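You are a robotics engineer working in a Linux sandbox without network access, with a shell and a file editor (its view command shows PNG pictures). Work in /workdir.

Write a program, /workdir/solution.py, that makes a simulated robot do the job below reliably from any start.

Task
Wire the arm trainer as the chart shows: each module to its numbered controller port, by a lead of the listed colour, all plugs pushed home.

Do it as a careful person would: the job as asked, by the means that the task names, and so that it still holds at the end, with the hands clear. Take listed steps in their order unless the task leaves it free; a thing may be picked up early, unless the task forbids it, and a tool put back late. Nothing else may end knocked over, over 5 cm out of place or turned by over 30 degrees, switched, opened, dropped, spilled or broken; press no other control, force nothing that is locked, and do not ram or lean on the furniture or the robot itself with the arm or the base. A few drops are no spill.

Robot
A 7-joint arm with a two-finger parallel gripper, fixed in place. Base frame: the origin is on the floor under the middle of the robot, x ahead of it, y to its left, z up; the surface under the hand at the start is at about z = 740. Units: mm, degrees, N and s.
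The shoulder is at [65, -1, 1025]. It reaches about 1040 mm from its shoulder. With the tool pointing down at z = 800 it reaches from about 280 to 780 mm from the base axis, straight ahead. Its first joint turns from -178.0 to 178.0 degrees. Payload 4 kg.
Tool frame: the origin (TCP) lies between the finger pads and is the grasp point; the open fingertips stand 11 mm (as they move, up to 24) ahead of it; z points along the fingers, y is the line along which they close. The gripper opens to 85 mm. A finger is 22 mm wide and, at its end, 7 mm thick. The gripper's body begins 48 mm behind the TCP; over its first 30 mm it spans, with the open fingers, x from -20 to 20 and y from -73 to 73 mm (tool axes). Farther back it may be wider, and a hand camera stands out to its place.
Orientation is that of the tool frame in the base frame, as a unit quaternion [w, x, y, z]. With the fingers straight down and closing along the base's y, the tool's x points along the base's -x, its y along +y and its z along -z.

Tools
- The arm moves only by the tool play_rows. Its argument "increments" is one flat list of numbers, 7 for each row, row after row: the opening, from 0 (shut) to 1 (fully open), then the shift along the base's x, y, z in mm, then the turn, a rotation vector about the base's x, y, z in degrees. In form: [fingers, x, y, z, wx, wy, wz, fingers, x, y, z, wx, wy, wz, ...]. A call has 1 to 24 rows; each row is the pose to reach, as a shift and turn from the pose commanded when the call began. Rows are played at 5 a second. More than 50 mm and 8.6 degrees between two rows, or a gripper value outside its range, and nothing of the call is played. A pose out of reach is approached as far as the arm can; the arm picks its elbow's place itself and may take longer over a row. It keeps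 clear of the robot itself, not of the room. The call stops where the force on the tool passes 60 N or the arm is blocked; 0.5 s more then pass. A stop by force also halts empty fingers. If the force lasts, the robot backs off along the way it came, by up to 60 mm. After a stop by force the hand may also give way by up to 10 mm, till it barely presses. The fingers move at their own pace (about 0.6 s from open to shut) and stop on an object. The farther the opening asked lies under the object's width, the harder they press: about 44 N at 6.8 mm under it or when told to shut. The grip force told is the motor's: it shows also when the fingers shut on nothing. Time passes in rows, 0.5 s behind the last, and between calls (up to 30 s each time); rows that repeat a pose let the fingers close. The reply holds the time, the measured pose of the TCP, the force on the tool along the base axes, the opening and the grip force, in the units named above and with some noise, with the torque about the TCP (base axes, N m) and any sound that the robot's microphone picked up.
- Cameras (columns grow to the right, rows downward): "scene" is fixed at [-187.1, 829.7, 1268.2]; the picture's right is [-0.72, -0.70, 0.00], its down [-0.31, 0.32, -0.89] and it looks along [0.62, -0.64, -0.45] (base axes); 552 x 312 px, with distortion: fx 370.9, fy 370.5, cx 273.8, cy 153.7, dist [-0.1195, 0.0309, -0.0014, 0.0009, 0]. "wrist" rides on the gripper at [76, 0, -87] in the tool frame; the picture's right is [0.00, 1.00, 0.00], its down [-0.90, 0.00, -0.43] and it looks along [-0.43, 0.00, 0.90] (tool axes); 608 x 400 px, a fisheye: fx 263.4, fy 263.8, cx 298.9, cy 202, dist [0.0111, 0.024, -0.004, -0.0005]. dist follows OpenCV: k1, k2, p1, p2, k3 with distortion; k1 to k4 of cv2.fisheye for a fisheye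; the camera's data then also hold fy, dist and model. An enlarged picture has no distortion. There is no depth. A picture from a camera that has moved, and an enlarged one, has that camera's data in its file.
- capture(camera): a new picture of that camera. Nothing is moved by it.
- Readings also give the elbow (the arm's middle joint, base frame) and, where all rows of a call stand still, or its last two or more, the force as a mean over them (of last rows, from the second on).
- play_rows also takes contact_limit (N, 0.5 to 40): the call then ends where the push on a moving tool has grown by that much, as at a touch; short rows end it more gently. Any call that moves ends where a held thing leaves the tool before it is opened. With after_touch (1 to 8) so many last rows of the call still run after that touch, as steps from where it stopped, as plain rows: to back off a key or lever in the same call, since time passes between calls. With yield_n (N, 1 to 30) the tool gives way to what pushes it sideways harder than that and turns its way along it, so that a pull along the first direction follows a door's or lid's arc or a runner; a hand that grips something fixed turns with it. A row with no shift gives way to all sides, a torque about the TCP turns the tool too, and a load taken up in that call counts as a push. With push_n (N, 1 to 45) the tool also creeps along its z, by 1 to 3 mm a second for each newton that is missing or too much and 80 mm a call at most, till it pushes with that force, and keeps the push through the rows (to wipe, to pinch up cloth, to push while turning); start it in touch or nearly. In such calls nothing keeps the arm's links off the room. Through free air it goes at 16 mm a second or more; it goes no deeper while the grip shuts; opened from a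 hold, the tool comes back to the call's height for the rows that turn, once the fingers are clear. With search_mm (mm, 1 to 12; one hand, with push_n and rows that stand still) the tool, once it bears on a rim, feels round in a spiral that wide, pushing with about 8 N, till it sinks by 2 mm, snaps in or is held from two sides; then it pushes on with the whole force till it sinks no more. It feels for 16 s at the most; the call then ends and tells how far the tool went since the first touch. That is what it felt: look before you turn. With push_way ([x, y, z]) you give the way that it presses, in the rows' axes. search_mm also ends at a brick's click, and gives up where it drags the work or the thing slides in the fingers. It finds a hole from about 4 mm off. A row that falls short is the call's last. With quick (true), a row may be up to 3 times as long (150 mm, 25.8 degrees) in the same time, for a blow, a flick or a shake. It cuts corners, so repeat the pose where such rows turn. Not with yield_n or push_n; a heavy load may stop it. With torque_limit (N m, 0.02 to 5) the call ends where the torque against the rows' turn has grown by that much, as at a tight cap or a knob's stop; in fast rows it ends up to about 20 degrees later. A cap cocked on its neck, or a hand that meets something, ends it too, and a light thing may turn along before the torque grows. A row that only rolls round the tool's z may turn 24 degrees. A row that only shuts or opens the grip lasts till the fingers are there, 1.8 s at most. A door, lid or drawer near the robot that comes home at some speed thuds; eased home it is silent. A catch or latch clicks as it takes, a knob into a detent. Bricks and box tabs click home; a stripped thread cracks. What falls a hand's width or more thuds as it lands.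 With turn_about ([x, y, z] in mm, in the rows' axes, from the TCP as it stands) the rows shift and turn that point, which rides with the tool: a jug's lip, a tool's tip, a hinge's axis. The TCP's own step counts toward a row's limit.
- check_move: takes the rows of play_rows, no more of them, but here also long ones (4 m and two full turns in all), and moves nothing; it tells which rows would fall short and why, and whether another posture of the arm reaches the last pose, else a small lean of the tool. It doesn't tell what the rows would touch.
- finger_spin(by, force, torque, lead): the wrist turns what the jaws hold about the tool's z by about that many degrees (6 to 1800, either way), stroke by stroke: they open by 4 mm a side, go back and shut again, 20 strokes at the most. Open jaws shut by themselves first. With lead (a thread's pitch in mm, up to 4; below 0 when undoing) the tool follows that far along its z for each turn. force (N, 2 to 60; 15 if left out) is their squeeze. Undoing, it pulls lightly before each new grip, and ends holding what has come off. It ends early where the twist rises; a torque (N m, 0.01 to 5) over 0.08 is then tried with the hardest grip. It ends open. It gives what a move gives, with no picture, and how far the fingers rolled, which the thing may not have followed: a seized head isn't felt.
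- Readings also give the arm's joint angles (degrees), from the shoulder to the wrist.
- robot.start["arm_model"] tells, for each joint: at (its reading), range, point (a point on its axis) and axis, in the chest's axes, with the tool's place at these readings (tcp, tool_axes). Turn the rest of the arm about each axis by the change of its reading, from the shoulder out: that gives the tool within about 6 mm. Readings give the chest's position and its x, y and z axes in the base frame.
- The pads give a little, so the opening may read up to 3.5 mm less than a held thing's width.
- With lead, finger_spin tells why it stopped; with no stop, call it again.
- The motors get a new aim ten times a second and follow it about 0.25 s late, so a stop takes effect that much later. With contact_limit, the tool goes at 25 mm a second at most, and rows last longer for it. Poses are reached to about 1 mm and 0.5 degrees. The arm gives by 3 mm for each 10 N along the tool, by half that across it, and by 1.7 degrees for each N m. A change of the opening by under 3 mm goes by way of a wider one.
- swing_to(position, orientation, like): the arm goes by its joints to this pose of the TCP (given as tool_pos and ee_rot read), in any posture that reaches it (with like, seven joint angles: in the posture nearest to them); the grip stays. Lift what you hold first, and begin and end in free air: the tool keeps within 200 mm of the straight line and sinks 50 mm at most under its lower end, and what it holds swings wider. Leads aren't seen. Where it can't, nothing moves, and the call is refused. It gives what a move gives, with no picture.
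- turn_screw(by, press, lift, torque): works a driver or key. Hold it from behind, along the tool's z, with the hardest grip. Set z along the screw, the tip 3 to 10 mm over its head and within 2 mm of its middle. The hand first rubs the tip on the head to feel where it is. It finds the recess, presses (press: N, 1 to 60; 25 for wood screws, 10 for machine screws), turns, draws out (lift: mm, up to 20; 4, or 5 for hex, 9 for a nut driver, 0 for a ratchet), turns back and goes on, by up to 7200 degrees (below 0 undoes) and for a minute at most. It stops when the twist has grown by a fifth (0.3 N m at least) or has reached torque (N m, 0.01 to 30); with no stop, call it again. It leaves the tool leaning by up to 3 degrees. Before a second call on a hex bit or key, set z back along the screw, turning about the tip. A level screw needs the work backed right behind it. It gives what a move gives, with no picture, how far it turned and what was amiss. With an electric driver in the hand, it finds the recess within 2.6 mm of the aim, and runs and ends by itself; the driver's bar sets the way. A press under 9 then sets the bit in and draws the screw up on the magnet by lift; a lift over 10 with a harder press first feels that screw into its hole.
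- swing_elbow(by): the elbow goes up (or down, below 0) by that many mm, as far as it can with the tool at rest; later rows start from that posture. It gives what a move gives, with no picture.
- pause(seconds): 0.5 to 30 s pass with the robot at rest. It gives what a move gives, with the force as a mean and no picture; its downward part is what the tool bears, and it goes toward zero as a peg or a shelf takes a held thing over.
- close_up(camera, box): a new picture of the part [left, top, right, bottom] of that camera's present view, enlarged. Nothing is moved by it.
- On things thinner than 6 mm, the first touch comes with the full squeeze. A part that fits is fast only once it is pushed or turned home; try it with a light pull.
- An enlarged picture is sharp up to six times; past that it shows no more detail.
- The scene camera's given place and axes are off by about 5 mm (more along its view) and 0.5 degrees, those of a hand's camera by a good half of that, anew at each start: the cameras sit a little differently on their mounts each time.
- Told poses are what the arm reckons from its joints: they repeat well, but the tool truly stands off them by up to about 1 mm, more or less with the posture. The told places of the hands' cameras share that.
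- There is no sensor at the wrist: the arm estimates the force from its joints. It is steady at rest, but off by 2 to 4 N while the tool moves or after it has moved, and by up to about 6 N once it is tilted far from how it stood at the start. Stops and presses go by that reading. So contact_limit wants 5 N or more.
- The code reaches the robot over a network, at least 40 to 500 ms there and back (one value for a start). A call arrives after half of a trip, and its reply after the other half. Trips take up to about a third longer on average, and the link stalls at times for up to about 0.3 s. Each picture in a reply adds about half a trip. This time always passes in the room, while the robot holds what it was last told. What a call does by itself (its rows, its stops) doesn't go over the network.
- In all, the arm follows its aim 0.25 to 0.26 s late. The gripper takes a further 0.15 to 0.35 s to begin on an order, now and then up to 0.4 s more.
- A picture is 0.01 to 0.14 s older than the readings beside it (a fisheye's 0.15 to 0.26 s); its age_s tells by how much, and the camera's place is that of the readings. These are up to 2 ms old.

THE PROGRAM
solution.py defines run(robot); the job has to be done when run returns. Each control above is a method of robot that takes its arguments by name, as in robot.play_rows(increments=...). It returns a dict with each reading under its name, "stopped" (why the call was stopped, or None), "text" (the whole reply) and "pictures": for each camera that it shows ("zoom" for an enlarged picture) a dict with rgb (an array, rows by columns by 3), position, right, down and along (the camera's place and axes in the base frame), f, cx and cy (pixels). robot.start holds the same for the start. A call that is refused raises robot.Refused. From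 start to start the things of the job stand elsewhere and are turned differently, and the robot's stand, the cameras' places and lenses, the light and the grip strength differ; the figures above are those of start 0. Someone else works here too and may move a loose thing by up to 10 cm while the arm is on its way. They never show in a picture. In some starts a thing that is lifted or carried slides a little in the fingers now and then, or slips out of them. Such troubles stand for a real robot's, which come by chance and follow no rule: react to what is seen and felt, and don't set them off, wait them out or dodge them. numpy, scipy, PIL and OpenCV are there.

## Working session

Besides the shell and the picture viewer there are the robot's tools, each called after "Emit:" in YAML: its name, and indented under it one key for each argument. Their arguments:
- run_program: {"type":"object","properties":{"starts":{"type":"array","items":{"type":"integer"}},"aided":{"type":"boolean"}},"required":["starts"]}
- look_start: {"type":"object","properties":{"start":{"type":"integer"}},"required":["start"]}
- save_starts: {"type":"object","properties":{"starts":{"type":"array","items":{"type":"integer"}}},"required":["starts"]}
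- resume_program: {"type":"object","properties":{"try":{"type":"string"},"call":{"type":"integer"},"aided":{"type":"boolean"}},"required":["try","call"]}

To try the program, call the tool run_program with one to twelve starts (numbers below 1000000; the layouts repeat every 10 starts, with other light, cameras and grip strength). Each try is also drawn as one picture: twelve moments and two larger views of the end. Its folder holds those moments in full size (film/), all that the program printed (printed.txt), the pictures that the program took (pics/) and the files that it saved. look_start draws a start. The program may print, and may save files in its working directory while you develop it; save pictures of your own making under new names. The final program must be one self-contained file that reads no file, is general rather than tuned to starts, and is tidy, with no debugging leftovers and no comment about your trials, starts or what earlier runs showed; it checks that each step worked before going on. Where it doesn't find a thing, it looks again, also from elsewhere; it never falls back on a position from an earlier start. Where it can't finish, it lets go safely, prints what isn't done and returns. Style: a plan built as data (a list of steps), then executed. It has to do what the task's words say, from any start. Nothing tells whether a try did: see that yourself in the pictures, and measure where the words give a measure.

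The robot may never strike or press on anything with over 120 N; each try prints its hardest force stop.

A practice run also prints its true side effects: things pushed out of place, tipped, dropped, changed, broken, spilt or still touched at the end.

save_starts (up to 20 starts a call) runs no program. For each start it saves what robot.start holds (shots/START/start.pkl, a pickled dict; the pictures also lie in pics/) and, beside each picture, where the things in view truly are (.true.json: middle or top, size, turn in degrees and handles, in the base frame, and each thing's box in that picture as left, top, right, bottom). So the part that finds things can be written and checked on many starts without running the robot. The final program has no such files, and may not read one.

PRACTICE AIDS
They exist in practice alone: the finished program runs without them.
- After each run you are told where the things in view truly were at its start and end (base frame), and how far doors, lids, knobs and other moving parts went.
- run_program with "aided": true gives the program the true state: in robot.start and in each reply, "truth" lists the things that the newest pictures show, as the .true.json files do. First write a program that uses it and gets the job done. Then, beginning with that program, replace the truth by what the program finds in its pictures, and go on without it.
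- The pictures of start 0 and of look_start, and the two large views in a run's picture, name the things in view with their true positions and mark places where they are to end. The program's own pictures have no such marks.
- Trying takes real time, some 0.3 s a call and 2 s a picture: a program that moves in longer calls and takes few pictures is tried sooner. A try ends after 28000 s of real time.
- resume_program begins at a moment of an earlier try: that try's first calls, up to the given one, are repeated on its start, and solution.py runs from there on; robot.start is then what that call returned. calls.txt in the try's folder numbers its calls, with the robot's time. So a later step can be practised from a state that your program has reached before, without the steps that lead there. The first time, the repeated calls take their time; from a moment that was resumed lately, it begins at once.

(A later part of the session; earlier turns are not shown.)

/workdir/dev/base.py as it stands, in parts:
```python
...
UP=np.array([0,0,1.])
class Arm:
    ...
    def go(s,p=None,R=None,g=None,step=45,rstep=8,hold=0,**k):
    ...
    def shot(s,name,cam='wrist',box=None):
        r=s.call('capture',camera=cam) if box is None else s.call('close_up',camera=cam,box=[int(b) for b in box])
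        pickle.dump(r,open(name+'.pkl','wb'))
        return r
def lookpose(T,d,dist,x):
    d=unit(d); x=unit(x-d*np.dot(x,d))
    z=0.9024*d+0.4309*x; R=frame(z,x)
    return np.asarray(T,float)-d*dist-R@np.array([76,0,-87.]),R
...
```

View /workdir/v/a.png

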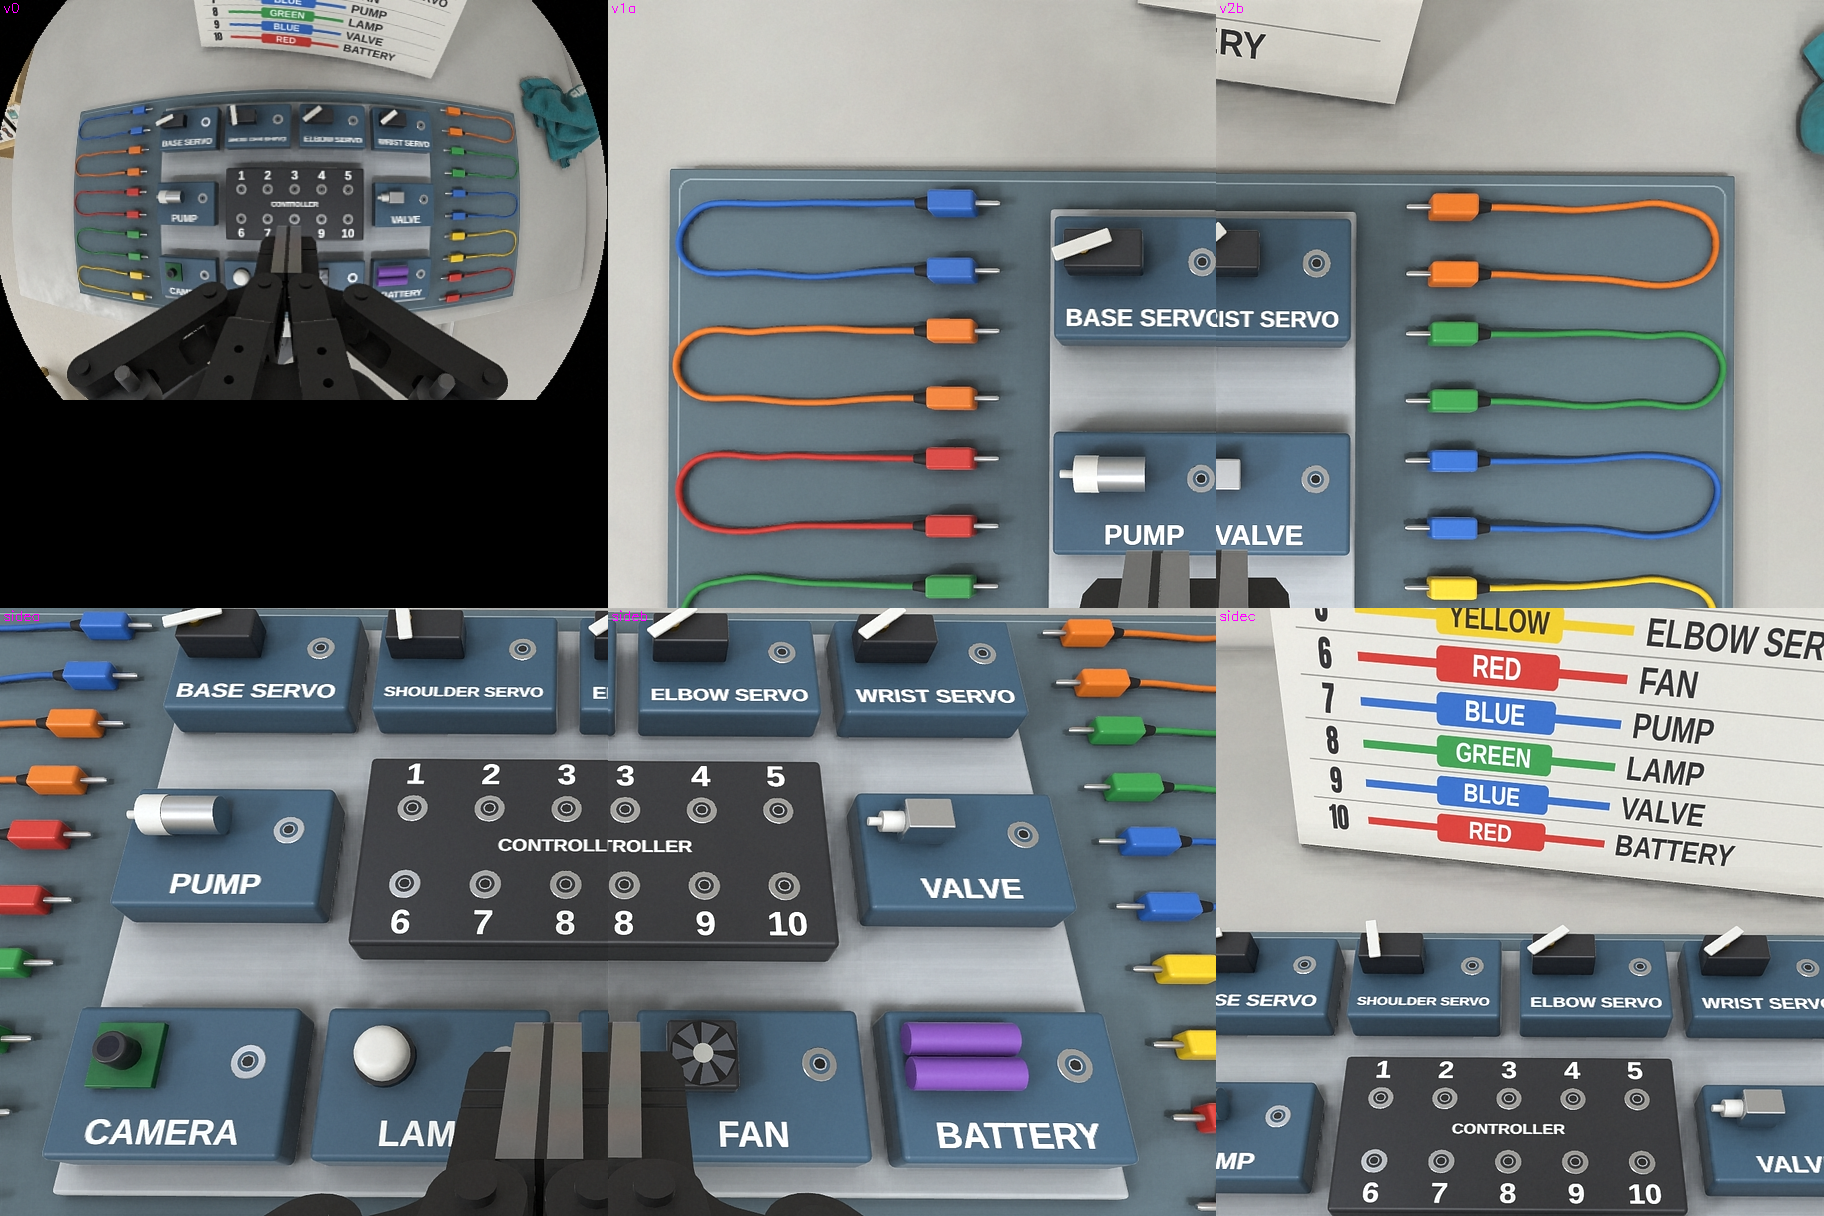

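```bash
cd /workdir; cat > dev/vis0.py <<'E'
import numpy as np, cv2, pickle
from scipy.spatial.transform import Rotation as Rot
from scipy.optimize import least_squares
class View:
    def __init__(s,d):
        s.rgb=d['rgb']; s.c=np.array(d['position'],float)
        M=np.column_stack([d['right'],d['down'],d['along']]); U,_,V=np.linalg.svd(M); s.R=U@V
        s.f=np.array([d['f'],d.get('fy',d['f'])]); s.pp=np.array([d['cx'],d['cy']]); s.model=d.get('model'); s.k=d.get('dist')
    def project(s,P):
        X=(np.asarray(P,float)-s.c)@s.R
        if s.model=='fisheye':
            r=np.hypot(X[...,0],X[...,1])+1e-9; t=np.arctan2(r,X[...,2]); t2=t*t; k=s.k
            xy=X[...,:2]*(t*(1+t2*(k[0]+t2*(k[1]+t2*(k[2]+t2*k[3]))))/r)[...,None]
        else:
            xy=X[...,:2]/X[...,2:]
            if s.model=='radial':
                k1,k2,p1,p2,k3=s.k; x,y=xy[...,0],xy[...,1]; r2=x*x+y*y; g=1+r2*(k1+r2*(k2+r2*k3))
                xy=np.stack([x*g+2*p1*x*y+p2*(r2+2*x*x),y*g+p1*(r2+2*y*y)+2*p2*x*y],-1)
        return xy*s.f+s.pp
    def ray(s,px):
        xy=(np.asarray(px,float)-s.pp)/s.f
        d=np.concatenate([xy,np.ones_like(xy[...,:1])],-1)@s.R.T
        return d/np.linalg.norm(d,axis=-1,keepdims=True)
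    def onz(s,px,z):
        d=s.ray(px); return s.c+d*((z-s.c[2])/d[...,2])[...,None]
def load(p): return View(list(pickle.load(open(p+'.pkl','rb'))['pictures'].values())[0])
def tri(obs):
    A=np.zeros((3,3));b=np.zeros(3)
    for v,px in obs:
        d=v.ray(px); M=np.eye(3)-np.outer(d,d); A+=M;b+=M@v.c
    return np.linalg.solve(A,b)
def rectify(v,O,u,w,ur,wr,s):
    U,W=np.meshgrid(np.arange(ur[0],ur[1],s),np.arange(wr[1],wr[0],-s))
    px=v.project(O+U[...,None]*u+W[...,None]*w).astype(np.float32)
    return cv2.remap(v.rgb,px[...,0],px[...,1],cv2.INTER_LINEAR)
def hd(a): return np.array([np.cos(np.radians(a)),np.sin(np.radians(a)),0.])
E
cat > dev/m1.py <<'E'
import sys; sys.path.insert(0,'dev')
from vis0 import *
d='runs/004_start0/'
names=[f'v{i}{k}' for i in range(4) for k in 'ab']+['sidea','sideb']
V={n:load(d+n) for n in names}
u=hd(-46);w=hd(44);C=np.array([540,267,780.])
s=0.4
r=np.hypot(*np.mgrid[-25:26,-25:26])*s
T=(((r>4.4)&(r<7.6))*1.0+((r>2.2)&(r<3.0))*0.8).astype(np.float32); T=cv2.GaussianBlur(T,(0,0),0.8)
obs=[]
for n,v in V.items():
    im=rectify(v,C,u,w,(-260,260),(-200,200),s).astype(np.float32).min(2)
    m=cv2.matchTemplate(im,T,cv2.TM_CCOEFF_NORMED)
    pk=(m==cv2.dilate(m,np.ones((15,15))))&(m>0.68)
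    for y,x in zip(*np.nonzero(pk)):
        dx=0.5*(m[y,x-1]-m[y,x+1])/(m[y,x-1]-2*m[y,x]+m[y,x+1]); dy=0.5*(m[y-1,x]-m[y+1,x])/(m[y-1,x]-2*m[y,x]+m[y+1,x])
        P=C+u*(-260+(x+dx+25)*s)+w*(200-(y+dy+25)*s)
        obs.append((n,P,v.project(P),m[y,x]))
groups=[]
for o in obs:
    for g in groups:
        if np.linalg.norm(g[0][1]-o[1])<12: g.append(o);break
    else: groups.append([o])
Ps=[]
for g in groups:
    if len(set(o[0][:-1] for o in g))<2: print('single',g[0][1]);continue
    P=tri([(V[o[0]],o[2]) for o in g]); Ps.append(P)
    print(np.round([(P-C)@u,(P-C)@w,P[2]],2),len(g),np.round(np.mean([o[3] for o in g]),2),np.round([np.linalg.norm(V[o[0]].project(P)-o[2]) for o in g],1))
ims=[]
for z in (780,):
  im=np.zeros((900,1800,3),np.uint8)
  for n in ['v3a','v3b','v1a','v2b','v2a','v1b','v0a','v0b']:
    t=rectify(V[n],np.array([540,267,z]),u,w,(-450,450),(-225,225),0.5); k=(t.max(2)>0)&(im.max(2)==0); im[k]=t[k]
cv2.imwrite('v/a.png',im[...,::-1])
E
python dev/m1.py
```

```text
[-140.19  121.1   779.92] 6 0.93 [0.3 1.1 1.  1.1 0.7 0.8]
[-29.96 120.78 780.17] 5 0.94 [0.1 1.3 1.2 0.6 0.8]
[-81.36  18.92 779.7 ] 5 0.95 [0.1 1.1 1.1 0.5 0.6]
[-43.3   18.79 779.75] 5 0.95 [0.1 1.1 1.2 0.6 0.8]
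[ -5.16  18.65 779.78] 8 0.92 [0.2 0.2 1.2 1.4 0.4 0.3 0.8 0.8]
[-140.57    6.02  779.52] 6 0.93 [0.3 1.  0.8 1.1 0.6 0.6]
[-81.5  -23.11 779.52] 5 0.95 [0.1 1.  1.2 0.5 0.6]
[-43.45 -23.24 779.53] 5 0.95 [0.1 1.  1.2 0.6 0.8]
[ -5.29 -23.35 779.53] 8 0.92 [0.2 0.2 1.1 1.5 0.4 0.3 0.8 0.9]
[ 80.11 120.42 780.27] 5 0.93 [0.2 1.3 1.2 0.5 1.2]
[190.27 120.03 780.62] 4 0.92 [0.6 1.  0.3 1.2]
[ 32.78  18.55 779.81] 5 0.93 [0.1 1.1 1.3 0.4 1.1]
[ 70.82  18.41 779.9 ] 5 0.93 [0.2 1.  1.3 0.4 1.3]
[189.98   5.03 780.08] 4 0.92 [0.6 1.1 0.2 1.6]
[ 32.66 -23.47 779.62] 5 0.93 [0.1 1.  1.3 0.4 1.2]
[ 70.7  -23.61 779.7 ] 5 0.93 [0.2 1.  1.4 0.4 1.4]
[-140.74 -109.17  779.15] 2 0.95 [0.1 0.2]
single [440.0962523  212.79038973 780.        ]
[  80.09 -109.83  778.54] 2 0.9 [0.5 0.6]
[ 190.36 -110.25  779.16] 2 0.92 [0.7 1. ]
```

```bash
cd /workdir; cat > dev/m2.py <<'E'
import sys; sys.path.insert(0,'dev')
from vis0 import *
out=[]
for s in range(20):
    d=pickle.load(open(f'shots/{s}/start.pkl','rb'))
    row=[]
    for c in ('scene','wrist'):
        v=View(d['pictures'][c]); im=v.rgb.astype(np.float32)
        g=im.reshape(-1,3); lum=g.min(1); sel=(lum>np.percentile(lum,55))&(g.max(1)<250)
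        wb=np.median(g[sel]/g[sel].mean(1,keepdims=True),0)
        im=cv2.GaussianBlur(im/wb,(0,0),1.0)
        b=(im[...,2]-im[...,0])/(im.max(2)+15)
        m=((b>0.13)&(im[...,2]>im[...,1]*1.03)&(im.max(2)>35))
        v.rgb=np.dstack([m*255]*3).astype(np.uint8)
        row.append(rectify(v,np.array([0,0,760.]),hd(0),hd(90),(-200,1100),(-500,800),5)[...,0])
        if s<6: print(s,c,wb.round(2))
    out.append(np.dstack([row[0],row[1],row[0]*0]))
cv2.imwrite('v/a.png',np.vstack([np.hstack(out[i:i+5]) for i in range(0,20,5)])[...,::-1])
E
python dev/m2.py
```

```text
0 scene [1.06 1.   0.94]
0 wrist [1.02 1.01 0.97]
1 scene [1.04 1.01 0.96]
1 wrist [1.05 1.   0.95]
2 scene [1.02 1.   0.98]
2 wrist [1.03 1.01 0.96]
3 scene [1.07 1.   0.93]
3 wrist [1.09 0.99 0.92]
4 scene [1.04 1.   0.95]
4 wrist [1.03 1.01 0.96]
5 scene [1. 1. 1.]
5 wrist [0.98 1.01 1.01]
```

View /workdir/v/a.png

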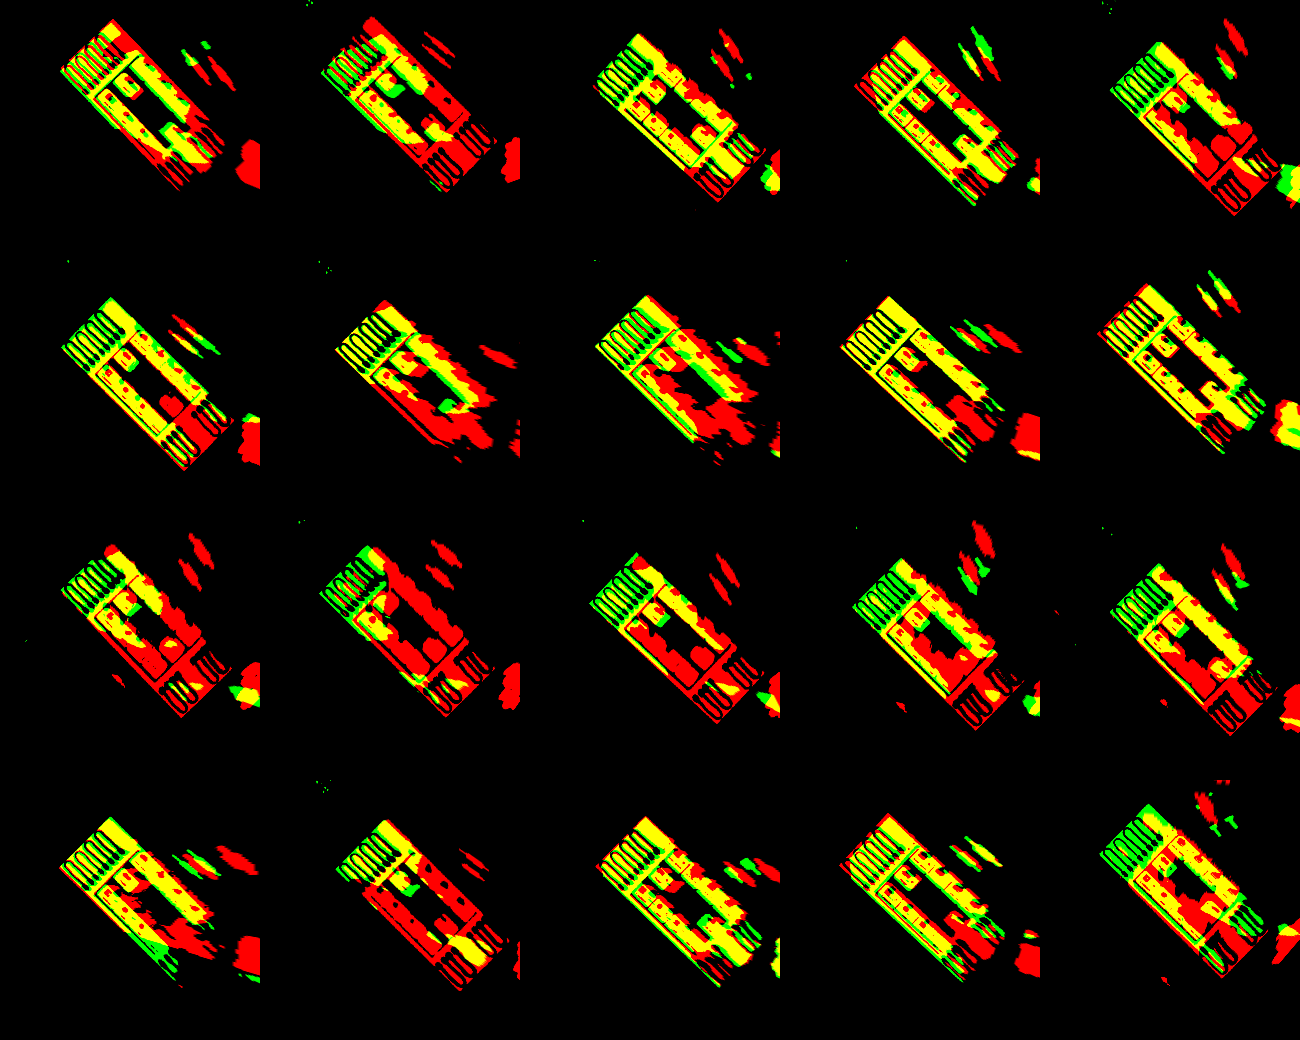

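```bash
cd /workdir; cat > dev/e3.py <<'E'
def find_mat(pics):
    acc=0
    for d in pics:
        v=View(d); im=v.rgb.astype(np.float32)
        g=im.reshape(-1,3); lum=g.min(1); sel=(lum>np.percentile(lum,55))&(g.max(1)<250)
        wb=np.median(g[sel]/g[sel].mean(1,keepdims=True),0)
        im=cv2.GaussianBlur(im/wb,(0,0),1.0)
        b=(im[...,2]-im[...,0])/(im.max(2)+15)
        v.rgb=((b>0.13)&(im[...,2]>im[...,1]*1.03)&(im.max(2)>35)).astype(np.float32)
        acc=np.maximum(acc,rectify(v,np.array([0,0,755.]),hd(0),hd(90),(-1200,1200),(-1200,1200),10))
    best=(-1e9,)
    yy,xx=np.mgrid[-55:56,-55:56]*10.
    for a in range(0,180,2):
        u=xx*np.cos(np.radians(a))-yy*np.sin(np.radians(a)); w=xx*np.sin(np.radians(a))+yy*np.cos(np.radians(a))
        k=((abs(u)<450)&(abs(w)<190))*1.5-((abs(u)<490)&(abs(w)<230))*0.5
        m=cv2.filter2D(acc,-1,k.astype(np.float32),borderType=cv2.BORDER_CONSTANT); y,x=np.unravel_index(m.argmax(),m.shape)
        best=max(best,(m.max(),a,-1200+x*10.,1200-y*10.))
    _,a,x,y=best; C=np.array([x,y,780.])
    if hd(a+90)@C<0: a-=180
    return C,a
def run(robot):
    a=Arm(robot)
    C,ang=find_mat(robot.start['pictures'].values()); print(C,ang)
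    u=hd(ang); v=hd(ang+90)
    pickle.dump((C,ang),open('C.pkl','wb'))
    def zoom(name,P,half,base):
        px=base.project(P); a.shot(name,box=[max(0,px[0]-half),max(0,px[1]-half),min(608,px[0]+half),min(400,px[1]+half)])
    p,R=lookpose(C-v*70,-UP,400,v); a.go(p,R,hold=2)
    b=View(a.shot('v0')['pictures']['wrist'])
    zoom('v0a',C-u*110,105,b); zoom('v0b',C+u*110,105,b); zoom('v0l',C-u*340-UP*30,115,b); zoom('v0r',C+u*340-UP*30,115,b)
    p,R=lookpose(C+v*40,-UP+0.35*v,400,v); a.go(p,R,hold=2)
    b=View(a.shot('v1')['pictures']['wrist']); zoom('v1c',C+v*370+UP*80+u*70,110,b); zoom('v1a',C+v*60-u*100,90,b); zoom('v1b',C+v*60+u*100,90,b)
    for n,s in (('v2',1),('v3',-1)):
        x=hd(ang+90+s*75)
        p,R=lookpose(C-x*50,-UP+0.3*v,330,x); a.go(p,R,hold=2)
        b=View(a.shot(n)['pictures']['wrist']); zoom(n+'a',C+x*60,110,b)
    a.shot('fing',box=[150,200,450,400])
E
cat dev/base.py dev/vis0.py dev/e3.py > solution.py
```

```text
(no output)
```

Emit:
run_program:
  starts: [0,1,2,3,4,5,6,7,8,9]

```text
start 0: the program ran to its end; ended at 18 s after 18 calls; force stops 0; side effects: none; picture: runs/005_start0/film.png
truly, at the start (base frame, mm): orange lead middle [334.0, 578.0, 753.0]; orange plug middle [386.0, 497.0, 756.0], turned -40.0 degrees; orange plug middle [413.0, 523.0, 756.0], turned -50.0 degrees; orange lead middle [894.0, 101.0, 753.0]; yellow lead middle [178.0, 428.0, 753.0]; yellow plug middle [230.0, 347.0, 756.0], turned -40.0 degrees; yellow plug middle [257.0, 373.0, 756.0], turned -50.0 degrees; yellow lead middle [738.0, -49.0, 753.0]; yellow plug middle [660.0, 5.0, 756.0], turned -43.0 degrees; yellow plug middle [687.0, 32.0, 756.0], turned -48.0 degrees; blue lead middle [386.0, 628.0, 753.0];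 blue plug middle [437.0, 547.0, 756.0], turned -39.0 degrees; blue plug middle [465.0, 573.0, 756.0], turned -48.0 degrees; blue lead middle [790.0, 1.0, 753.0]; blue plug middle [711.0, 55.0, 756.0], turned -41.0 degrees; blue plug middle [739.0, 82.0, 756.0], turned -46.0 degrees
truly, at the end (base frame, mm): orange lead middle [334.0, 578.0, 753.0]; orange plug middle [386.0, 497.0, 756.0], turned -40.0 degrees; orange plug middle [413.0, 523.0, 756.0], turned -50.0 degrees; orange lead middle [894.0, 101.0, 753.0]; orange plug middle [815.0, 155.0, 756.0], turned -43.0 degrees; orange plug middle [842.0, 182.0, 756.0], turned -48.0 degrees; yellow lead middle [178.0, 428.0, 753.0]; yellow plug middle [230.0, 347.0, 756.0], turned -40.0 degrees; yellow plug middle [257.0, 373.0, 756.0], turned -50.0 degrees; yellow lead middle [738.0, -49.0, 753.0]; yellow plug middle [660.0, 5.0, 756.0], turned -43.0 degrees; yellow plug middle [687.0, 32.0, 756.0], turned -48.0 degrees; blue lead middle [386.0, 628.0, 753.0]; blue plug middle [437.0, 547.0, 756.0], turned -39.0 degrees; blue plug middle [465.0, 573.0, 756.0], turned -48.0 degrees; blue lead middle [790.0, 1.0, 753.0]
0.4, 37.3] | elbow: [82.9, 14.1, 1445.0] | joints allow a turn about the tool's z of: [210.0, -140.0] | chest position: [-0.2, -0.1, 1024.9] | chest axes: [[1.0, 0.0, 0.0], [0.0, 1.0, 0.0], [0.0, 0.0, 1.0]] []
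[capture 2.7s] taken ['wrist']
[close_up 2.4s] 2.24 times; it has an f, cx and cy of its own ['zoom']
[close_up 1.8s] 2.25 times; it has an f, cx and cy of its own ['zoom']
[close_up 2.2s] 0.87 times; it has an f, cx and cy of its own ['zoom']
[close_up 1.6s] 0.87 times; it has an f, cx and cy of its own ['zoom']
[play_rows 1.2s] t: 7.4 | tool_pos: [478.9, 201.1, 1042.1] | ee_rot: [-0.143, 0.857, 0.346, 0.354] | force: [1.3, 0.6, -0.4] | mean force: [1.21, 0.79, -0.64] | torque: [0.22, -0.1, 0.16] | opening: 85.2 | finger_force: 0.0 | joint angles: [38.9, 0.9, 29.1, 125.2, -60.4, 27.5, 82.7] | elbow: [71.0, 1.0, 1444.8] | joints allow a turn about the tool's z of: [250.0, -90.0] | chest position: [-0.2, -0.1, 1024.9] | chest axes: [[1.0, 0.0, 0.0], [0.0, 1.0, 0.0], [0.0, 0.0, 1.0]] []
[capture 1.6s] taken ['wrist']
[close_up 1.1s] 2.04 times; it has an f, cx and cy of its own ['zoom']
[close_up 1.2s] 2.88 times; it has an f, cx and cy of its own ['zoom']
[close_up 1.2s] 2.88 times; it has an f, cx and cy of its own ['zoom']
[play_rows 2.1s] t: 10.8 | tool_pos: [534.7, 145.5, 986.8] | ee_rot: [-0.151, 0.455, 0.842, 0.248] | force: [1.0, 1.2, 1.0] | mean force: [1.0, 1.36, 1.11] | torque: [-0.09, 0.13, -0.02] | opening: 85.2 | finger_force: 0.1 | joint angles: [15.1, 30.9, 28.6, 89.4, -48.0, 78.8, 151.0] | elbow: [273.1, 50.9, 1383.8] | joints allow a turn about the tool's z of: [340.0, -30.0] | chest position: [-0.2, -0.1, 1024.9] | chest axes: [[1.0, 0.0, 0.0], [0.0, 1.0, 0.0], [0.0, 0.0, 1.0]] []
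[capture 1.8s] taken ['wrist']
[close_up 1.0s] 2.14 times; it has an f, cx and cy of its own ['zoom']
[play_rows 4.8s] t: 17.3 | tool_pos: [425.2, 258.9, 987.1] | ee_rot: [-0.062, 0.912, -0.291, 0.283] | force: [-0.7, -1.1, 0.0] | mean force: [-0.9, -0.83, 0.05] | torque: [0.09, -0.15, 0.01] | opening: 85.2 | finger_force: 0.1 | joint angles: [108.7, 62.4, 114.3, 117.2, -61.3, 63.4, -17.5] | elbow: [-46.8, 360.0, 1214.9] | joints allow a turn about the tool's z of: [170.0, -130.0] | chest position: [-0.2, -0.1, 1024.9] | chest axes: [[1.0, 0.0, 0.0], [0.0, 1.0, 0.0], [0.0, 0.0, 1.0]] []
[capture 1.9s] taken ['wrist']
[close_up 1.1s] 2.14 times; it has an f, cx and cy of its own ['zoom']
[close_up 1.3s] 1.45 times; it has an f, cx and cy of its own ['zoom']

start 1: the program ran to its end; ended at 24 s after 18 calls; force stops 0; side effects: none; picture: runs/005_start1/film.png
truly, at the start (base frame, mm): orange lead middle [331.0, 567.0, 753.0]; orange plug middle [385.0, 487.0, 756.0], turned -39.0 degrees; orange plug middle [412.0, 514.0, 756.0], turned -48.0 degrees; orange lead middle [903.0, 103.0, 753.0]; orange plug middle [822.0, 156.0, 756.0], turned -41.0 degrees; orange plug middle [849.0, 183.0, 756.0], turned -47.0 degrees; yellow lead middle [179.0, 414.0, 753.0]; yellow plug middle [233.0, 334.0, 756.0], turned -39.0 degrees; yellow plug middle [260.0, 361.0, 756.0], turned -48.0 degrees; yellow lead middle [751.0, -51.0, 753.0]; yellow plug middle [670.0, 2.0, 756.0], turned -41.0 degrees; yellow plug middle [697.0, 29.0, 756.0], turned -47.0 degrees; blue lead middle [382.0, 618.0, 753.0]; blue plug middle [436.0, 538.0, 756.0], turned -38.0 degrees; blue plug middle [462.0, 565.0, 756.0], turned -47.0 degrees; blue lead middle [801.0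, 1.0, 753.0]
truly, at the end (base frame, mm): orange lead middle [331.0, 567.0, 753.0]; orange plug middle [385.0, 487.0, 756.0], turned -39.0 degrees; orange plug middle [412.0, 514.0, 756.0], turned -48.0 degrees; orange lead middle [903.0, 103.0, 753.0]; orange plug middle [822.0, 156.0, 756.0], turned -41.0 degrees; orange plug middle [849.0, 183.0, 756.0], turned -47.0 degrees; yellow lead middle [179.0, 414.0, 753.0]; yellow plug middle [233.0, 334.0, 756.0], turned -39.0 degrees; yellow plug middle [260.0, 361.0, 756.0], turned -48.0 degrees; yellow lead middle [751.0, -51.0, 753.0]; yellow plug middle [670.0, 2.0, 756.0], turned -41.0 degrees; yellow plug middle [697.0, 29.0, 756.0], turned -47.0 degrees; blue lead middle [382.0, 618.0, 753.0]; blue lead middle [801.0, 1.0, 753.0]; blue plug middle [721.0, 53.0, 756.0], turned -40.0 degrees; blue plug middle [748.0, 80.0, 756.0], turned -45.0 degrees
4, 50.8, 36.8] | elbow: [92.9, 17.0, 1443.9] | joints allow a turn about the tool's z of: [210.0, -140.0] | chest position: [-0.0, 0.1, 1024.9] | chest axes: [[1.0, 0.0, 0.0], [0.0, 1.0, 0.0], [0.0, 0.0, 1.0]] []
[capture 2.6s] taken ['wrist']
[close_up 2.5s] 2.25 times; it has an f, cx and cy of its own ['zoom']
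[close_up 2.1s] 2.24 times; it has an f, cx and cy of its own ['zoom']
[close_up 2.3s] 0.87 times; it has an f, cx and cy of its own ['zoom']
[close_up 1.6s] 0.87 times; it has an f, cx and cy of its own ['zoom']
[play_rows 1.8s] t: 9.2 | tool_pos: [480.7, 219.5, 1042.0] | ee_rot: [-0.148, 0.851, 0.362, 0.351] | force: [1.3, 2.6, -1.8] | mean force: [1.39, 2.4, -1.54] | torque: [-0.16, -0.21, 0.14] | opening: 85.3 | finger_force: 0.1 | joint angles: [28.7, 2.5, 16.5, 123.3, -59.9, 27.4, 81.8] | elbow: [80.0, 5.1, 1445.1] | joints allow a turn about the tool's z of: [250.0, -90.0] | chest position: [-0.0, 0.1, 1024.9] | chest axes: [[1.0, 0.0, 0.0], [0.0, 1.0, 0.0], [0.0, 0.0, 1.0]] []
[capture 1.8s] taken ['wrist']
[close_up 1.4s] 2.04 times; it has an f, cx and cy of its own ['zoom']
[close_up 1.9s] 2.88 times; it has an f, cx and cy of its own ['zoom']
[close_up 2.2s] 2.88 times; it has an f, cx and cy of its own ['zoom']
[play_rows 2.4s] t: 14.3 | tool_pos: [539.0, 165.9, 986.9] | ee_rot: [-0.156, 0.44, 0.851, 0.242] | force: [0.7, 2.9, -1.6] | mean force: [0.83, 2.8, -1.19] | torque: [-0.33, -0.1, 0.16] | opening: 85.3 | finger_force: 0.0 | joint angles: [4.3, 30.6, 7.8, 86.4, -39.1, 73.2, 143.0] | elbow: [274.9, 10.9, 1385.9] | joints allow a turn about the tool's z of: [340.0, -110.0] | chest position: [-0.0, 0.1, 1024.9] | chest axes: [[1.0, 0.0, 0.0], [0.0, 1.0, 0.0], [0.0, 0.0, 1.0]] []
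[capture 1.9s] taken ['wrist']
[close_up 1.7s] 2.14 times; it has an f, cx and cy of its own ['zoom']
[play_rows 5.8s] t: 22.5 | tool_pos: [425.7, 274.6, 987.4] | ee_rot: [-0.065, 0.917, -0.275, 0.281] | force: [1.4, 1.0, -3.0] | mean force: [1.01, 1.25, -2.72] | torque: [-0.29, -0.14, 0.04] | opening: 85.3 | finger_force: 0.0 | joint angles: [109.0, 62.4, 113.3, 115.6, -61.8, 63.7, -17.6] | elbow: [-47.9, 360.2, 1214.9] | joints allow a turn about the tool's z of: [170.0, -140.0] | chest position: [-0.0, 0.1, 1024.9] | chest axes: [[1.0, 0.0, 0.0], [0.0, 1.0, 0.0], [0.0, 0.0, 1.0]] []
[capture 3.0s] taken ['wrist']
[close_up 1.6s] 2.14 times; it has an f, cx and cy of its own ['zoom']
[close_up 2.3s] 1.45 times; it has an f, cx and cy of its own ['zoom']

start 2: the program ran to its end; ended at 19 s after 18 calls; force stops 0; side effects: none; picture: runs/005_start2/film.png
truly, at the start (base frame, mm): orange lead middle [367.0, 526.0, 753.0]; orange plug middle [424.0, 448.0, 756.0], turned -37.0 degrees; orange plug middle [449.0, 476.0, 756.0], turned -46.0 degrees; orange lead middle [954.0, 82.0, 753.0]; orange plug middle [872.0, 132.0, 756.0], turned -39.0 degrees; orange plug middle [898.0, 160.0, 756.0], turned -45.0 degrees; yellow lead middle [221.0, 368.0, 753.0]; yellow plug middle [277.0, 290.0, 756.0], turned -37.0 degrees; yellow plug middle [303.0, 318.0, 756.0], turned -46.0 degrees; yellow lead middle [807.0, -76.0, 753.0]; yellow plug middle [726.0, -27.0, 756.0], turned -39.0 degrees; yellow plug middle [751.0, 1.0, 756.0], turned -45.0 degrees; blue lead middle [416.0, 579.0, 753.0]; blue plug middle [473.0, 501.0, 756.0], turned -36.0 degrees; blue plug middle [498.0, 529.0, 756.0], turned -45.0 degrees; blue lead middle [856.0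, -24.0, 753.0]
truly, at the end (base frame, mm): orange lead middle [367.0, 526.0, 753.0]; orange plug middle [424.0, 448.0, 756.0], turned -37.0 degrees; orange plug middle [449.0, 476.0, 756.0], turned -46.0 degrees; orange lead middle [954.0, 82.0, 753.0]; orange plug middle [872.0, 132.0, 756.0], turned -39.0 degrees; orange plug middle [898.0, 160.0, 756.0], turned -45.0 degrees; yellow lead middle [221.0, 368.0, 753.0]; yellow plug middle [277.0, 290.0, 756.0], turned -37.0 degrees; yellow plug middle [303.0, 318.0, 756.0], turned -46.0 degrees; yellow lead middle [807.0, -76.0, 753.0]; yellow plug middle [726.0, -27.0, 756.0], turned -39.0 degrees; yellow plug middle [751.0, 1.0, 756.0], turned -45.0 degrees; blue lead middle [416.0, 579.0, 753.0]; blue plug middle [473.0, 501.0, 756.0], turned -36.0 degrees; blue plug middle [498.0, 529.0, 756.0], turned -45.0 degrees; blue lead middle [856.0, -24.0, 753.0]
 [143.1, -35.2, 1436.0] | joints allow a turn about the tool's z of: [230.0, -200.0] | chest position: [-0.0, -0.0, 1024.7] | chest axes: [[1.0, 0.0, 0.0], [0.0, 1.0, 0.0], [0.0, 0.0, 1.0]] []
[capture 2.5s] taken ['wrist']
[close_up 2.5s] 2.24 times; it has an f, cx and cy of its own ['zoom']
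[close_up 3.1s] 2.24 times; it has an f, cx and cy of its own ['zoom']
[close_up 2.9s] 0.87 times; it has an f, cx and cy of its own ['zoom']
[close_up 2.3s] 0.87 times; it has an f, cx and cy of its own ['zoom']
[play_rows 1.4s] t: 7.5 | tool_pos: [533.3, 157.1, 1042.0] | ee_rot: [-0.156, 0.845, 0.374, 0.349] | force: [-1.6, -2.0, -0.3] | mean force: [-1.28, -1.18, -0.54] | torque: [0.23, -0.34, 0.27] | opening: 85.2 | finger_force: 0.1 | joint angles: [-45.6, 16.5, -54.6, 114.0, -37.7, 27.0, 73.5] | elbow: [134.9, -86.9, 1429.9] | joints allow a turn about the tool's z of: [260.0, -200.0] | chest position: [-0.0, -0.0, 1024.7] | chest axes: [[1.0, 0.0, 0.0], [0.0, 1.0, 0.0], [0.0, 0.0, 1.0]] []
[capture 1.9s] taken ['wrist']
[close_up 1.3s] 2.04 times; it has an f, cx and cy of its own ['zoom']
[close_up 1.5s] 2.88 times; it has an f, cx and cy of its own ['zoom']
[close_up 1.3s] 2.88 times; it has an f, cx and cy of its own ['zoom']
[play_rows 2.2s] t: 11.5 | tool_pos: [592.8, 105.6, 986.6] | ee_rot: [-0.159, 0.426, 0.857, 0.241] | force: [-1.4, -0.6, 1.0] | mean force: [-1.19, -0.71, 0.45] | torque: [-0.01, -0.05, 0.11] | opening: 85.2 | finger_force: 0.1 | joint angles: [-31.0, 48.6, -52.2, 70.5, 2.9, 73.5, 117.3] | elbow: [323.0, -168.0, 1307.1] | joints allow a turn about the tool's z of: [330.0, -90.0] | chest position: [-0.0, -0.0, 1024.7] | chest axes: [[1.0, 0.0, 0.0], [0.0, 1.0, 0.0], [0.0, 0.0, 1.0]] []
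[capture 2.0s] taken ['wrist']
[close_up 1.6s] 2.14 times; it has an f, cx and cy of its own ['zoom']
[play_rows 4.1s] t: 17.8 | tool_pos: [475.7, 210.4, 987.3] | ee_rot: [-0.072, 0.922, -0.26, 0.278] | force: [-0.2, -0.5, -0.5] | mean force: [-0.35, -0.76, -0.57] | torque: [0.04, -0.27, 0.15] | opening: 85.2 | finger_force: 0.2 | joint angles: [95.9, 18.7, 69.9, 118.8, -0.4, 25.5, -62.8] | elbow: [55.0, 140.9, 1421.1] | joints allow a turn about the tool's z of: [170.0, -280.0] | chest position: [-0.0, -0.0, 1024.7] | chest axes: [[1.0, 0.0, 0.0], [0.0, 1.0, 0.0], [0.0, 0.0, 1.0]] []
[capture 2.9s] taken ['wrist']
[close_up 1.8s] 2.13 times; it has an f, cx and cy of its own ['zoom']
[close_up 2.1s] 1.45 times; it has an f, cx and cy of its own ['zoom']

start 3: the program ran to its end; ended at 21 s after 18 calls; force stops 0; side effects: none; picture: runs/005_start3/film.png
truly, at the start (base frame, mm): orange lead middle [389.0, 501.0, 753.0]; orange plug middle [443.0, 421.0, 756.0], turned -39.0 degrees; orange plug middle [470.0, 448.0, 756.0], turned -48.0 degrees; orange lead middle [961.0, 37.0, 753.0]; orange plug middle [881.0, 90.0, 756.0], turned -41.0 degrees; orange plug middle [908.0, 117.0, 756.0], turned -46.0 degrees; yellow lead middle [237.0, 347.0, 753.0]; yellow plug middle [291.0, 267.0, 756.0], turned -39.0 degrees; yellow plug middle [318.0, 294.0, 756.0], turned -48.0 degrees; yellow lead middle [809.0, -116.0, 753.0]; yellow plug middle [756.0, -37.0, 756.0], turned -46.0 degrees; blue lead middle [440.0, 552.0, 753.0]; blue plug middle [494.0, 472.0, 756.0], turned -37.0 degrees; blue plug middle [520.0, 499.0, 756.0], turned -46.0 degrees; blue lead middle [860.0, -65.0, 753.0]; blue plug middle [780.0, -13.0, 756.0], turned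 -40.0 degrees
truly, at the end (base frame, mm): orange lead middle [389.0, 501.0, 753.0]; orange plug middle [443.0, 421.0, 756.0], turned -39.0 degrees; orange plug middle [470.0, 448.0, 756.0], turned -48.0 degrees; orange lead middle [961.0, 37.0, 753.0]; orange plug middle [881.0, 90.0, 756.0], turned -41.0 degrees; orange plug middle [908.0, 117.0, 756.0], turned -46.0 degrees; yellow lead middle [237.0, 347.0, 753.0]; yellow plug middle [291.0, 267.0, 756.0], turned -39.0 degrees; yellow plug middle [318.0, 294.0, 756.0], turned -48.0 degrees; yellow lead middle [809.0, -116.0, 753.0]; yellow plug middle [729.0, -64.0, 756.0], turned -41.0 degrees; yellow plug middle [756.0, -37.0, 756.0], turned -46.0 degrees; blue lead middle [440.0, 552.0, 753.0]; blue plug middle [494.0, 472.0, 756.0], turned -37.0 degrees; blue plug middle [520.0, 499.0, 756.0], turned -46.0 degrees; blue lead middle [860.0, -65.0, 753.0]
 44.6] | elbow: [131.0, -26.9, 1439.1] | joints allow a turn about the tool's z of: [230.0, -200.0] | chest position: [0.1, 0.1, 1024.9] | chest axes: [[1.0, 0.0, 0.0], [0.0, 1.0, 0.0], [0.0, 0.0, 1.0]] []
[capture 2.5s] taken ['wrist']
[close_up 2.7s] 2.24 times; it has an f, cx and cy of its own ['zoom']
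[close_up 3.1s] 2.25 times; it has an f, cx and cy of its own ['zoom']
[close_up 2.9s] 0.87 times; it has an f, cx and cy of its own ['zoom']
[close_up 2.6s] 0.87 times; it has an f, cx and cy of its own ['zoom']
[play_rows 1.5s] t: 8.5 | tool_pos: [531.0, 139.1, 1042.2] | ee_rot: [-0.15, 0.851, 0.36, 0.351] | force: [1.0, -1.3, -2.0] | mean force: [0.89, -1.09, -1.51] | torque: [0.23, -0.12, 0.16] | opening: 85.1 | finger_force: 0.1 | joint angles: [-40.9, 12.6, -44.1, 115.4, -47.1, 30.5, 82.0] | elbow: [122.0, -63.1, 1436.2] | joints allow a turn about the tool's z of: [260.0, -200.0] | chest position: [0.1, 0.1, 1024.9] | chest axes: [[1.0, 0.0, 0.0], [0.0, 1.0, 0.0], [0.0, 0.0, 1.0]] []
[capture 2.1s] taken ['wrist']
[close_up 1.6s] 2.04 times; it has an f, cx and cy of its own ['zoom']
[close_up 1.5s] 2.88 times; it has an f, cx and cy of its own ['zoom']
[close_up 1.7s] 2.88 times; it has an f, cx and cy of its own ['zoom']
[play_rows 2.4s] t: 13.1 | tool_pos: [588.8, 84.9, 986.7] | ee_rot: [-0.156, 0.442, 0.849, 0.245] | force: [0.1, 0.9, -0.3] | mean force: [0.42, 0.73, -0.23] | torque: [0.03, -0.06, 0.07] | opening: 85.1 | finger_force: 0.0 | joint angles: [-30.5, 44.6, -42.9, 72.5, -5.4, 72.9, 123.5] | elbow: [308.0, -154.9, 1328.0] | joints allow a turn about the tool's z of: [330.0, -100.0] | chest position: [0.1, 0.1, 1024.9] | chest axes: [[1.0, 0.0, 0.0], [0.0, 1.0, 0.0], [0.0, 0.0, 1.0]] []
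[capture 1.9s] taken ['wrist']
[close_up 1.6s] 2.14 times; it has an f, cx and cy of its own ['zoom']
[play_rows 4.1s] t: 19.9 | tool_pos: [475.9, 194.7, 986.8] | ee_rot: [-0.066, 0.917, -0.276, 0.281] | force: [1.5, -0.6, -0.7] | mean force: [1.16, -0.8, -0.59] | torque: [0.23, -0.05, -0.06] | opening: 85.1 | finger_force: 0.0 | joint angles: [99.1, 21.2, 77.3, 119.9, -8.7, 25.8, -54.9] | elbow: [44.9, 157.1, 1414.9] | joints allow a turn about the tool's z of: [180.0, -280.0] | chest position: [0.1, 0.1, 1024.9] | chest axes: [[1.0, 0.0, 0.0], [0.0, 1.0, 0.0], [0.0, 0.0, 1.0]] []
[capture 2.1s] taken ['wrist']
[close_up 1.3s] 2.14 times; it has an f, cx and cy of its own ['zoom']
[close_up 1.8s] 1.45 times; it has an f, cx and cy of its own ['zoom']

start 4: the program ran to its end; ended at 25 s after 18 calls; force stops 0; side effects: none; picture: runs/005_start4/film.png
truly, at the start (base frame, mm): orange lead middle [376.0, 476.0, 753.0]; orange plug middle [430.0, 396.0, 756.0], turned -39.0 degrees; orange plug middle [457.0, 423.0, 756.0], turned -48.0 degrees; orange lead middle [946.0, 10.0, 753.0]; orange plug middle [866.0, 63.0, 756.0], turned -41.0 degrees; orange plug middle [893.0, 90.0, 756.0], turned -47.0 degrees; yellow lead middle [224.0, 323.0, 753.0]; yellow plug middle [278.0, 243.0, 756.0], turned -39.0 degrees; yellow plug middle [304.0, 270.0, 756.0], turned -48.0 degrees; yellow lead middle [794.0, -143.0, 753.0]; yellow plug middle [714.0, -90.0, 756.0], turned -41.0 degrees; yellow plug middle [741.0, -63.0, 756.0], turned -47.0 degrees; blue lead middle [427.0, 527.0, 753.0]; blue plug middle [481.0, 447.0, 756.0], turned -38.0 degrees; blue plug middle [508.0, 474.0, 756.0], turned -47.0 degrees; blue lead middle [845.0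, -92.0, 753.0]
truly, at the end (base frame, mm): orange lead middle [376.0, 476.0, 753.0]; orange plug middle [430.0, 396.0, 756.0], turned -39.0 degrees; orange plug middle [457.0, 423.0, 756.0], turned -48.0 degrees; orange lead middle [946.0, 10.0, 753.0]; orange plug middle [866.0, 63.0, 756.0], turned -41.0 degrees; orange plug middle [893.0, 90.0, 756.0], turned -47.0 degrees; yellow lead middle [224.0, 323.0, 753.0]; yellow plug middle [278.0, 243.0, 756.0], turned -39.0 degrees; yellow plug middle [304.0, 270.0, 756.0], turned -48.0 degrees; yellow lead middle [794.0, -143.0, 753.0]; yellow plug middle [714.0, -90.0, 756.0], turned -41.0 degrees; yellow plug middle [741.0, -63.0, 756.0], turned -47.0 degrees; blue lead middle [427.0, 527.0, 753.0]; blue plug middle [481.0, 447.0, 756.0], turned -38.0 degrees; blue plug middle [508.0, 474.0, 756.0], turned -47.0 degrees; blue lead middle [845.0, -92.0, 753.0]
8] | elbow: [123.1, 32.0, 1439.9] | joints allow a turn about the tool's z of: [270.0, -120.0] | chest position: [-0.2, -0.1, 1024.8] | chest axes: [[1.0, 0.0, 0.0], [0.0, 1.0, 0.0], [0.0, 0.0, 1.0]] []
[capture 2.5s] taken ['wrist']
[close_up 2.6s] 2.24 times; it has an f, cx and cy of its own ['zoom']
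[close_up 1.7s] 2.24 times; it has an f, cx and cy of its own ['zoom']
[close_up 1.7s] 0.87 times; it has an f, cx and cy of its own ['zoom']
[close_up 1.7s] 0.87 times; it has an f, cx and cy of its own ['zoom']
[play_rows 1.7s] t: 9.9 | tool_pos: [528.6, 111.1, 1041.8] | ee_rot: [-0.143, 0.857, 0.348, 0.352] | force: [-1.9, 0.2, 2.3] | mean force: [-1.56, 0.42, 2.03] | torque: [-0.19, -0.25, -0.01] | opening: 85.3 | finger_force: 0.0 | joint angles: [15.2, 7.8, 25.8, 117.9, -62.5, 43.8, 97.0] | elbow: [119.0, 9.9, 1441.0] | joints allow a turn about the tool's z of: [270.0, -80.0] | chest position: [-0.2, -0.1, 1024.8] | chest axes: [[1.0, 0.0, 0.0], [0.0, 1.0, 0.0], [0.0, 0.0, 1.0]] []
[capture 2.4s] taken ['wrist']
[close_up 1.9s] 2.04 times; it has an f, cx and cy of its own ['zoom']
[close_up 2.3s] 2.88 times; it has an f, cx and cy of its own ['zoom']
[close_up 1.8s] 2.88 times; it has an f, cx and cy of its own ['zoom']
[play_rows 2.6s] t: 15.6 | tool_pos: [584.3, 55.9, 987.0] | ee_rot: [-0.152, 0.453, 0.843, 0.247] | force: [-3.0, -0.5, 1.4] | mean force: [-3.32, -0.08, 2.6] | torque: [0.0, -0.33, -0.23] | opening: 85.3 | finger_force: 0.2 | joint angles: [-1.6, 37.7, 19.4, 75.0, -42.8, 85.7, 151.9] | elbow: [319.0, -13.2, 1355.8] | joints allow a turn about the tool's z of: [340.0, -30.0] | chest position: [-0.2, -0.1, 1024.8] | chest axes: [[1.0, 0.0, 0.0], [0.0, 1.0, 0.0], [0.0, 0.0, 1.0]] []
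[capture 2.0s] taken ['wrist']
[close_up 1.9s] 2.14 times; it has an f, cx and cy of its own ['zoom']
[play_rows 4.4s] t: 22.9 | tool_pos: [476.2, 168.9, 987.0] | ee_rot: [-0.063, 0.912, -0.291, 0.282] | force: [-2.7, 0.3, -0.5] | mean force: [-1.61, 0.58, -0.22] | torque: [-0.06, -0.64, 0.08] | opening: 85.3 | finger_force: 0.1 | joint angles: [102.2, 28.9, 91.5, 121.9, -33.5, 29.5, -29.1] | elbow: [27.9, 206.9, 1390.0] | joints allow a turn about the tool's z of: [180.0, -270.0] | chest position: [-0.2, -0.1, 1024.8] | chest axes: [[1.0, 0.0, 0.0], [0.0, 1.0, 0.0], [0.0, 0.0, 1.0]] []
[capture 2.5s] taken ['wrist']
[close_up 2.8s] 2.14 times; it has an f, cx and cy of its own ['zoom']
[close_up 2.8s] 1.45 times; it has an f, cx and cy of its own ['zoom']

start 5: the program ran to its end; ended at 19 s after 18 calls; force stops 0; side effects: none; picture: runs/005_start5/film.png
truly, at the start (base frame, mm): orange lead middle [329.0, 499.0, 753.0]; orange plug middle [383.0, 419.0, 756.0], turned -39.0 degrees; orange plug middle [410.0, 446.0, 756.0], turned -48.0 degrees; orange lead middle [901.0, 35.0, 753.0]; orange plug middle [820.0, 87.0, 756.0], turned -41.0 degrees; orange plug middle [847.0, 114.0, 756.0], turned -47.0 degrees; yellow lead middle [177.0, 346.0, 753.0]; yellow plug middle [231.0, 266.0, 756.0], turned -39.0 degrees; yellow plug middle [258.0, 293.0, 756.0], turned -48.0 degrees; yellow lead middle [749.0, -119.0, 753.0]; yellow plug middle [668.0, -66.0, 756.0], turned -41.0 degrees; yellow plug middle [695.0, -39.0, 756.0], turned -47.0 degrees; blue lead middle [380.0, 550.0, 753.0]; blue plug middle [434.0, 470.0, 756.0], turned -38.0 degrees; blue plug middle [461.0, 497.0, 756.0], turned -47.0 degrees; blue lead middle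 [799.0, -67.0, 753.0]
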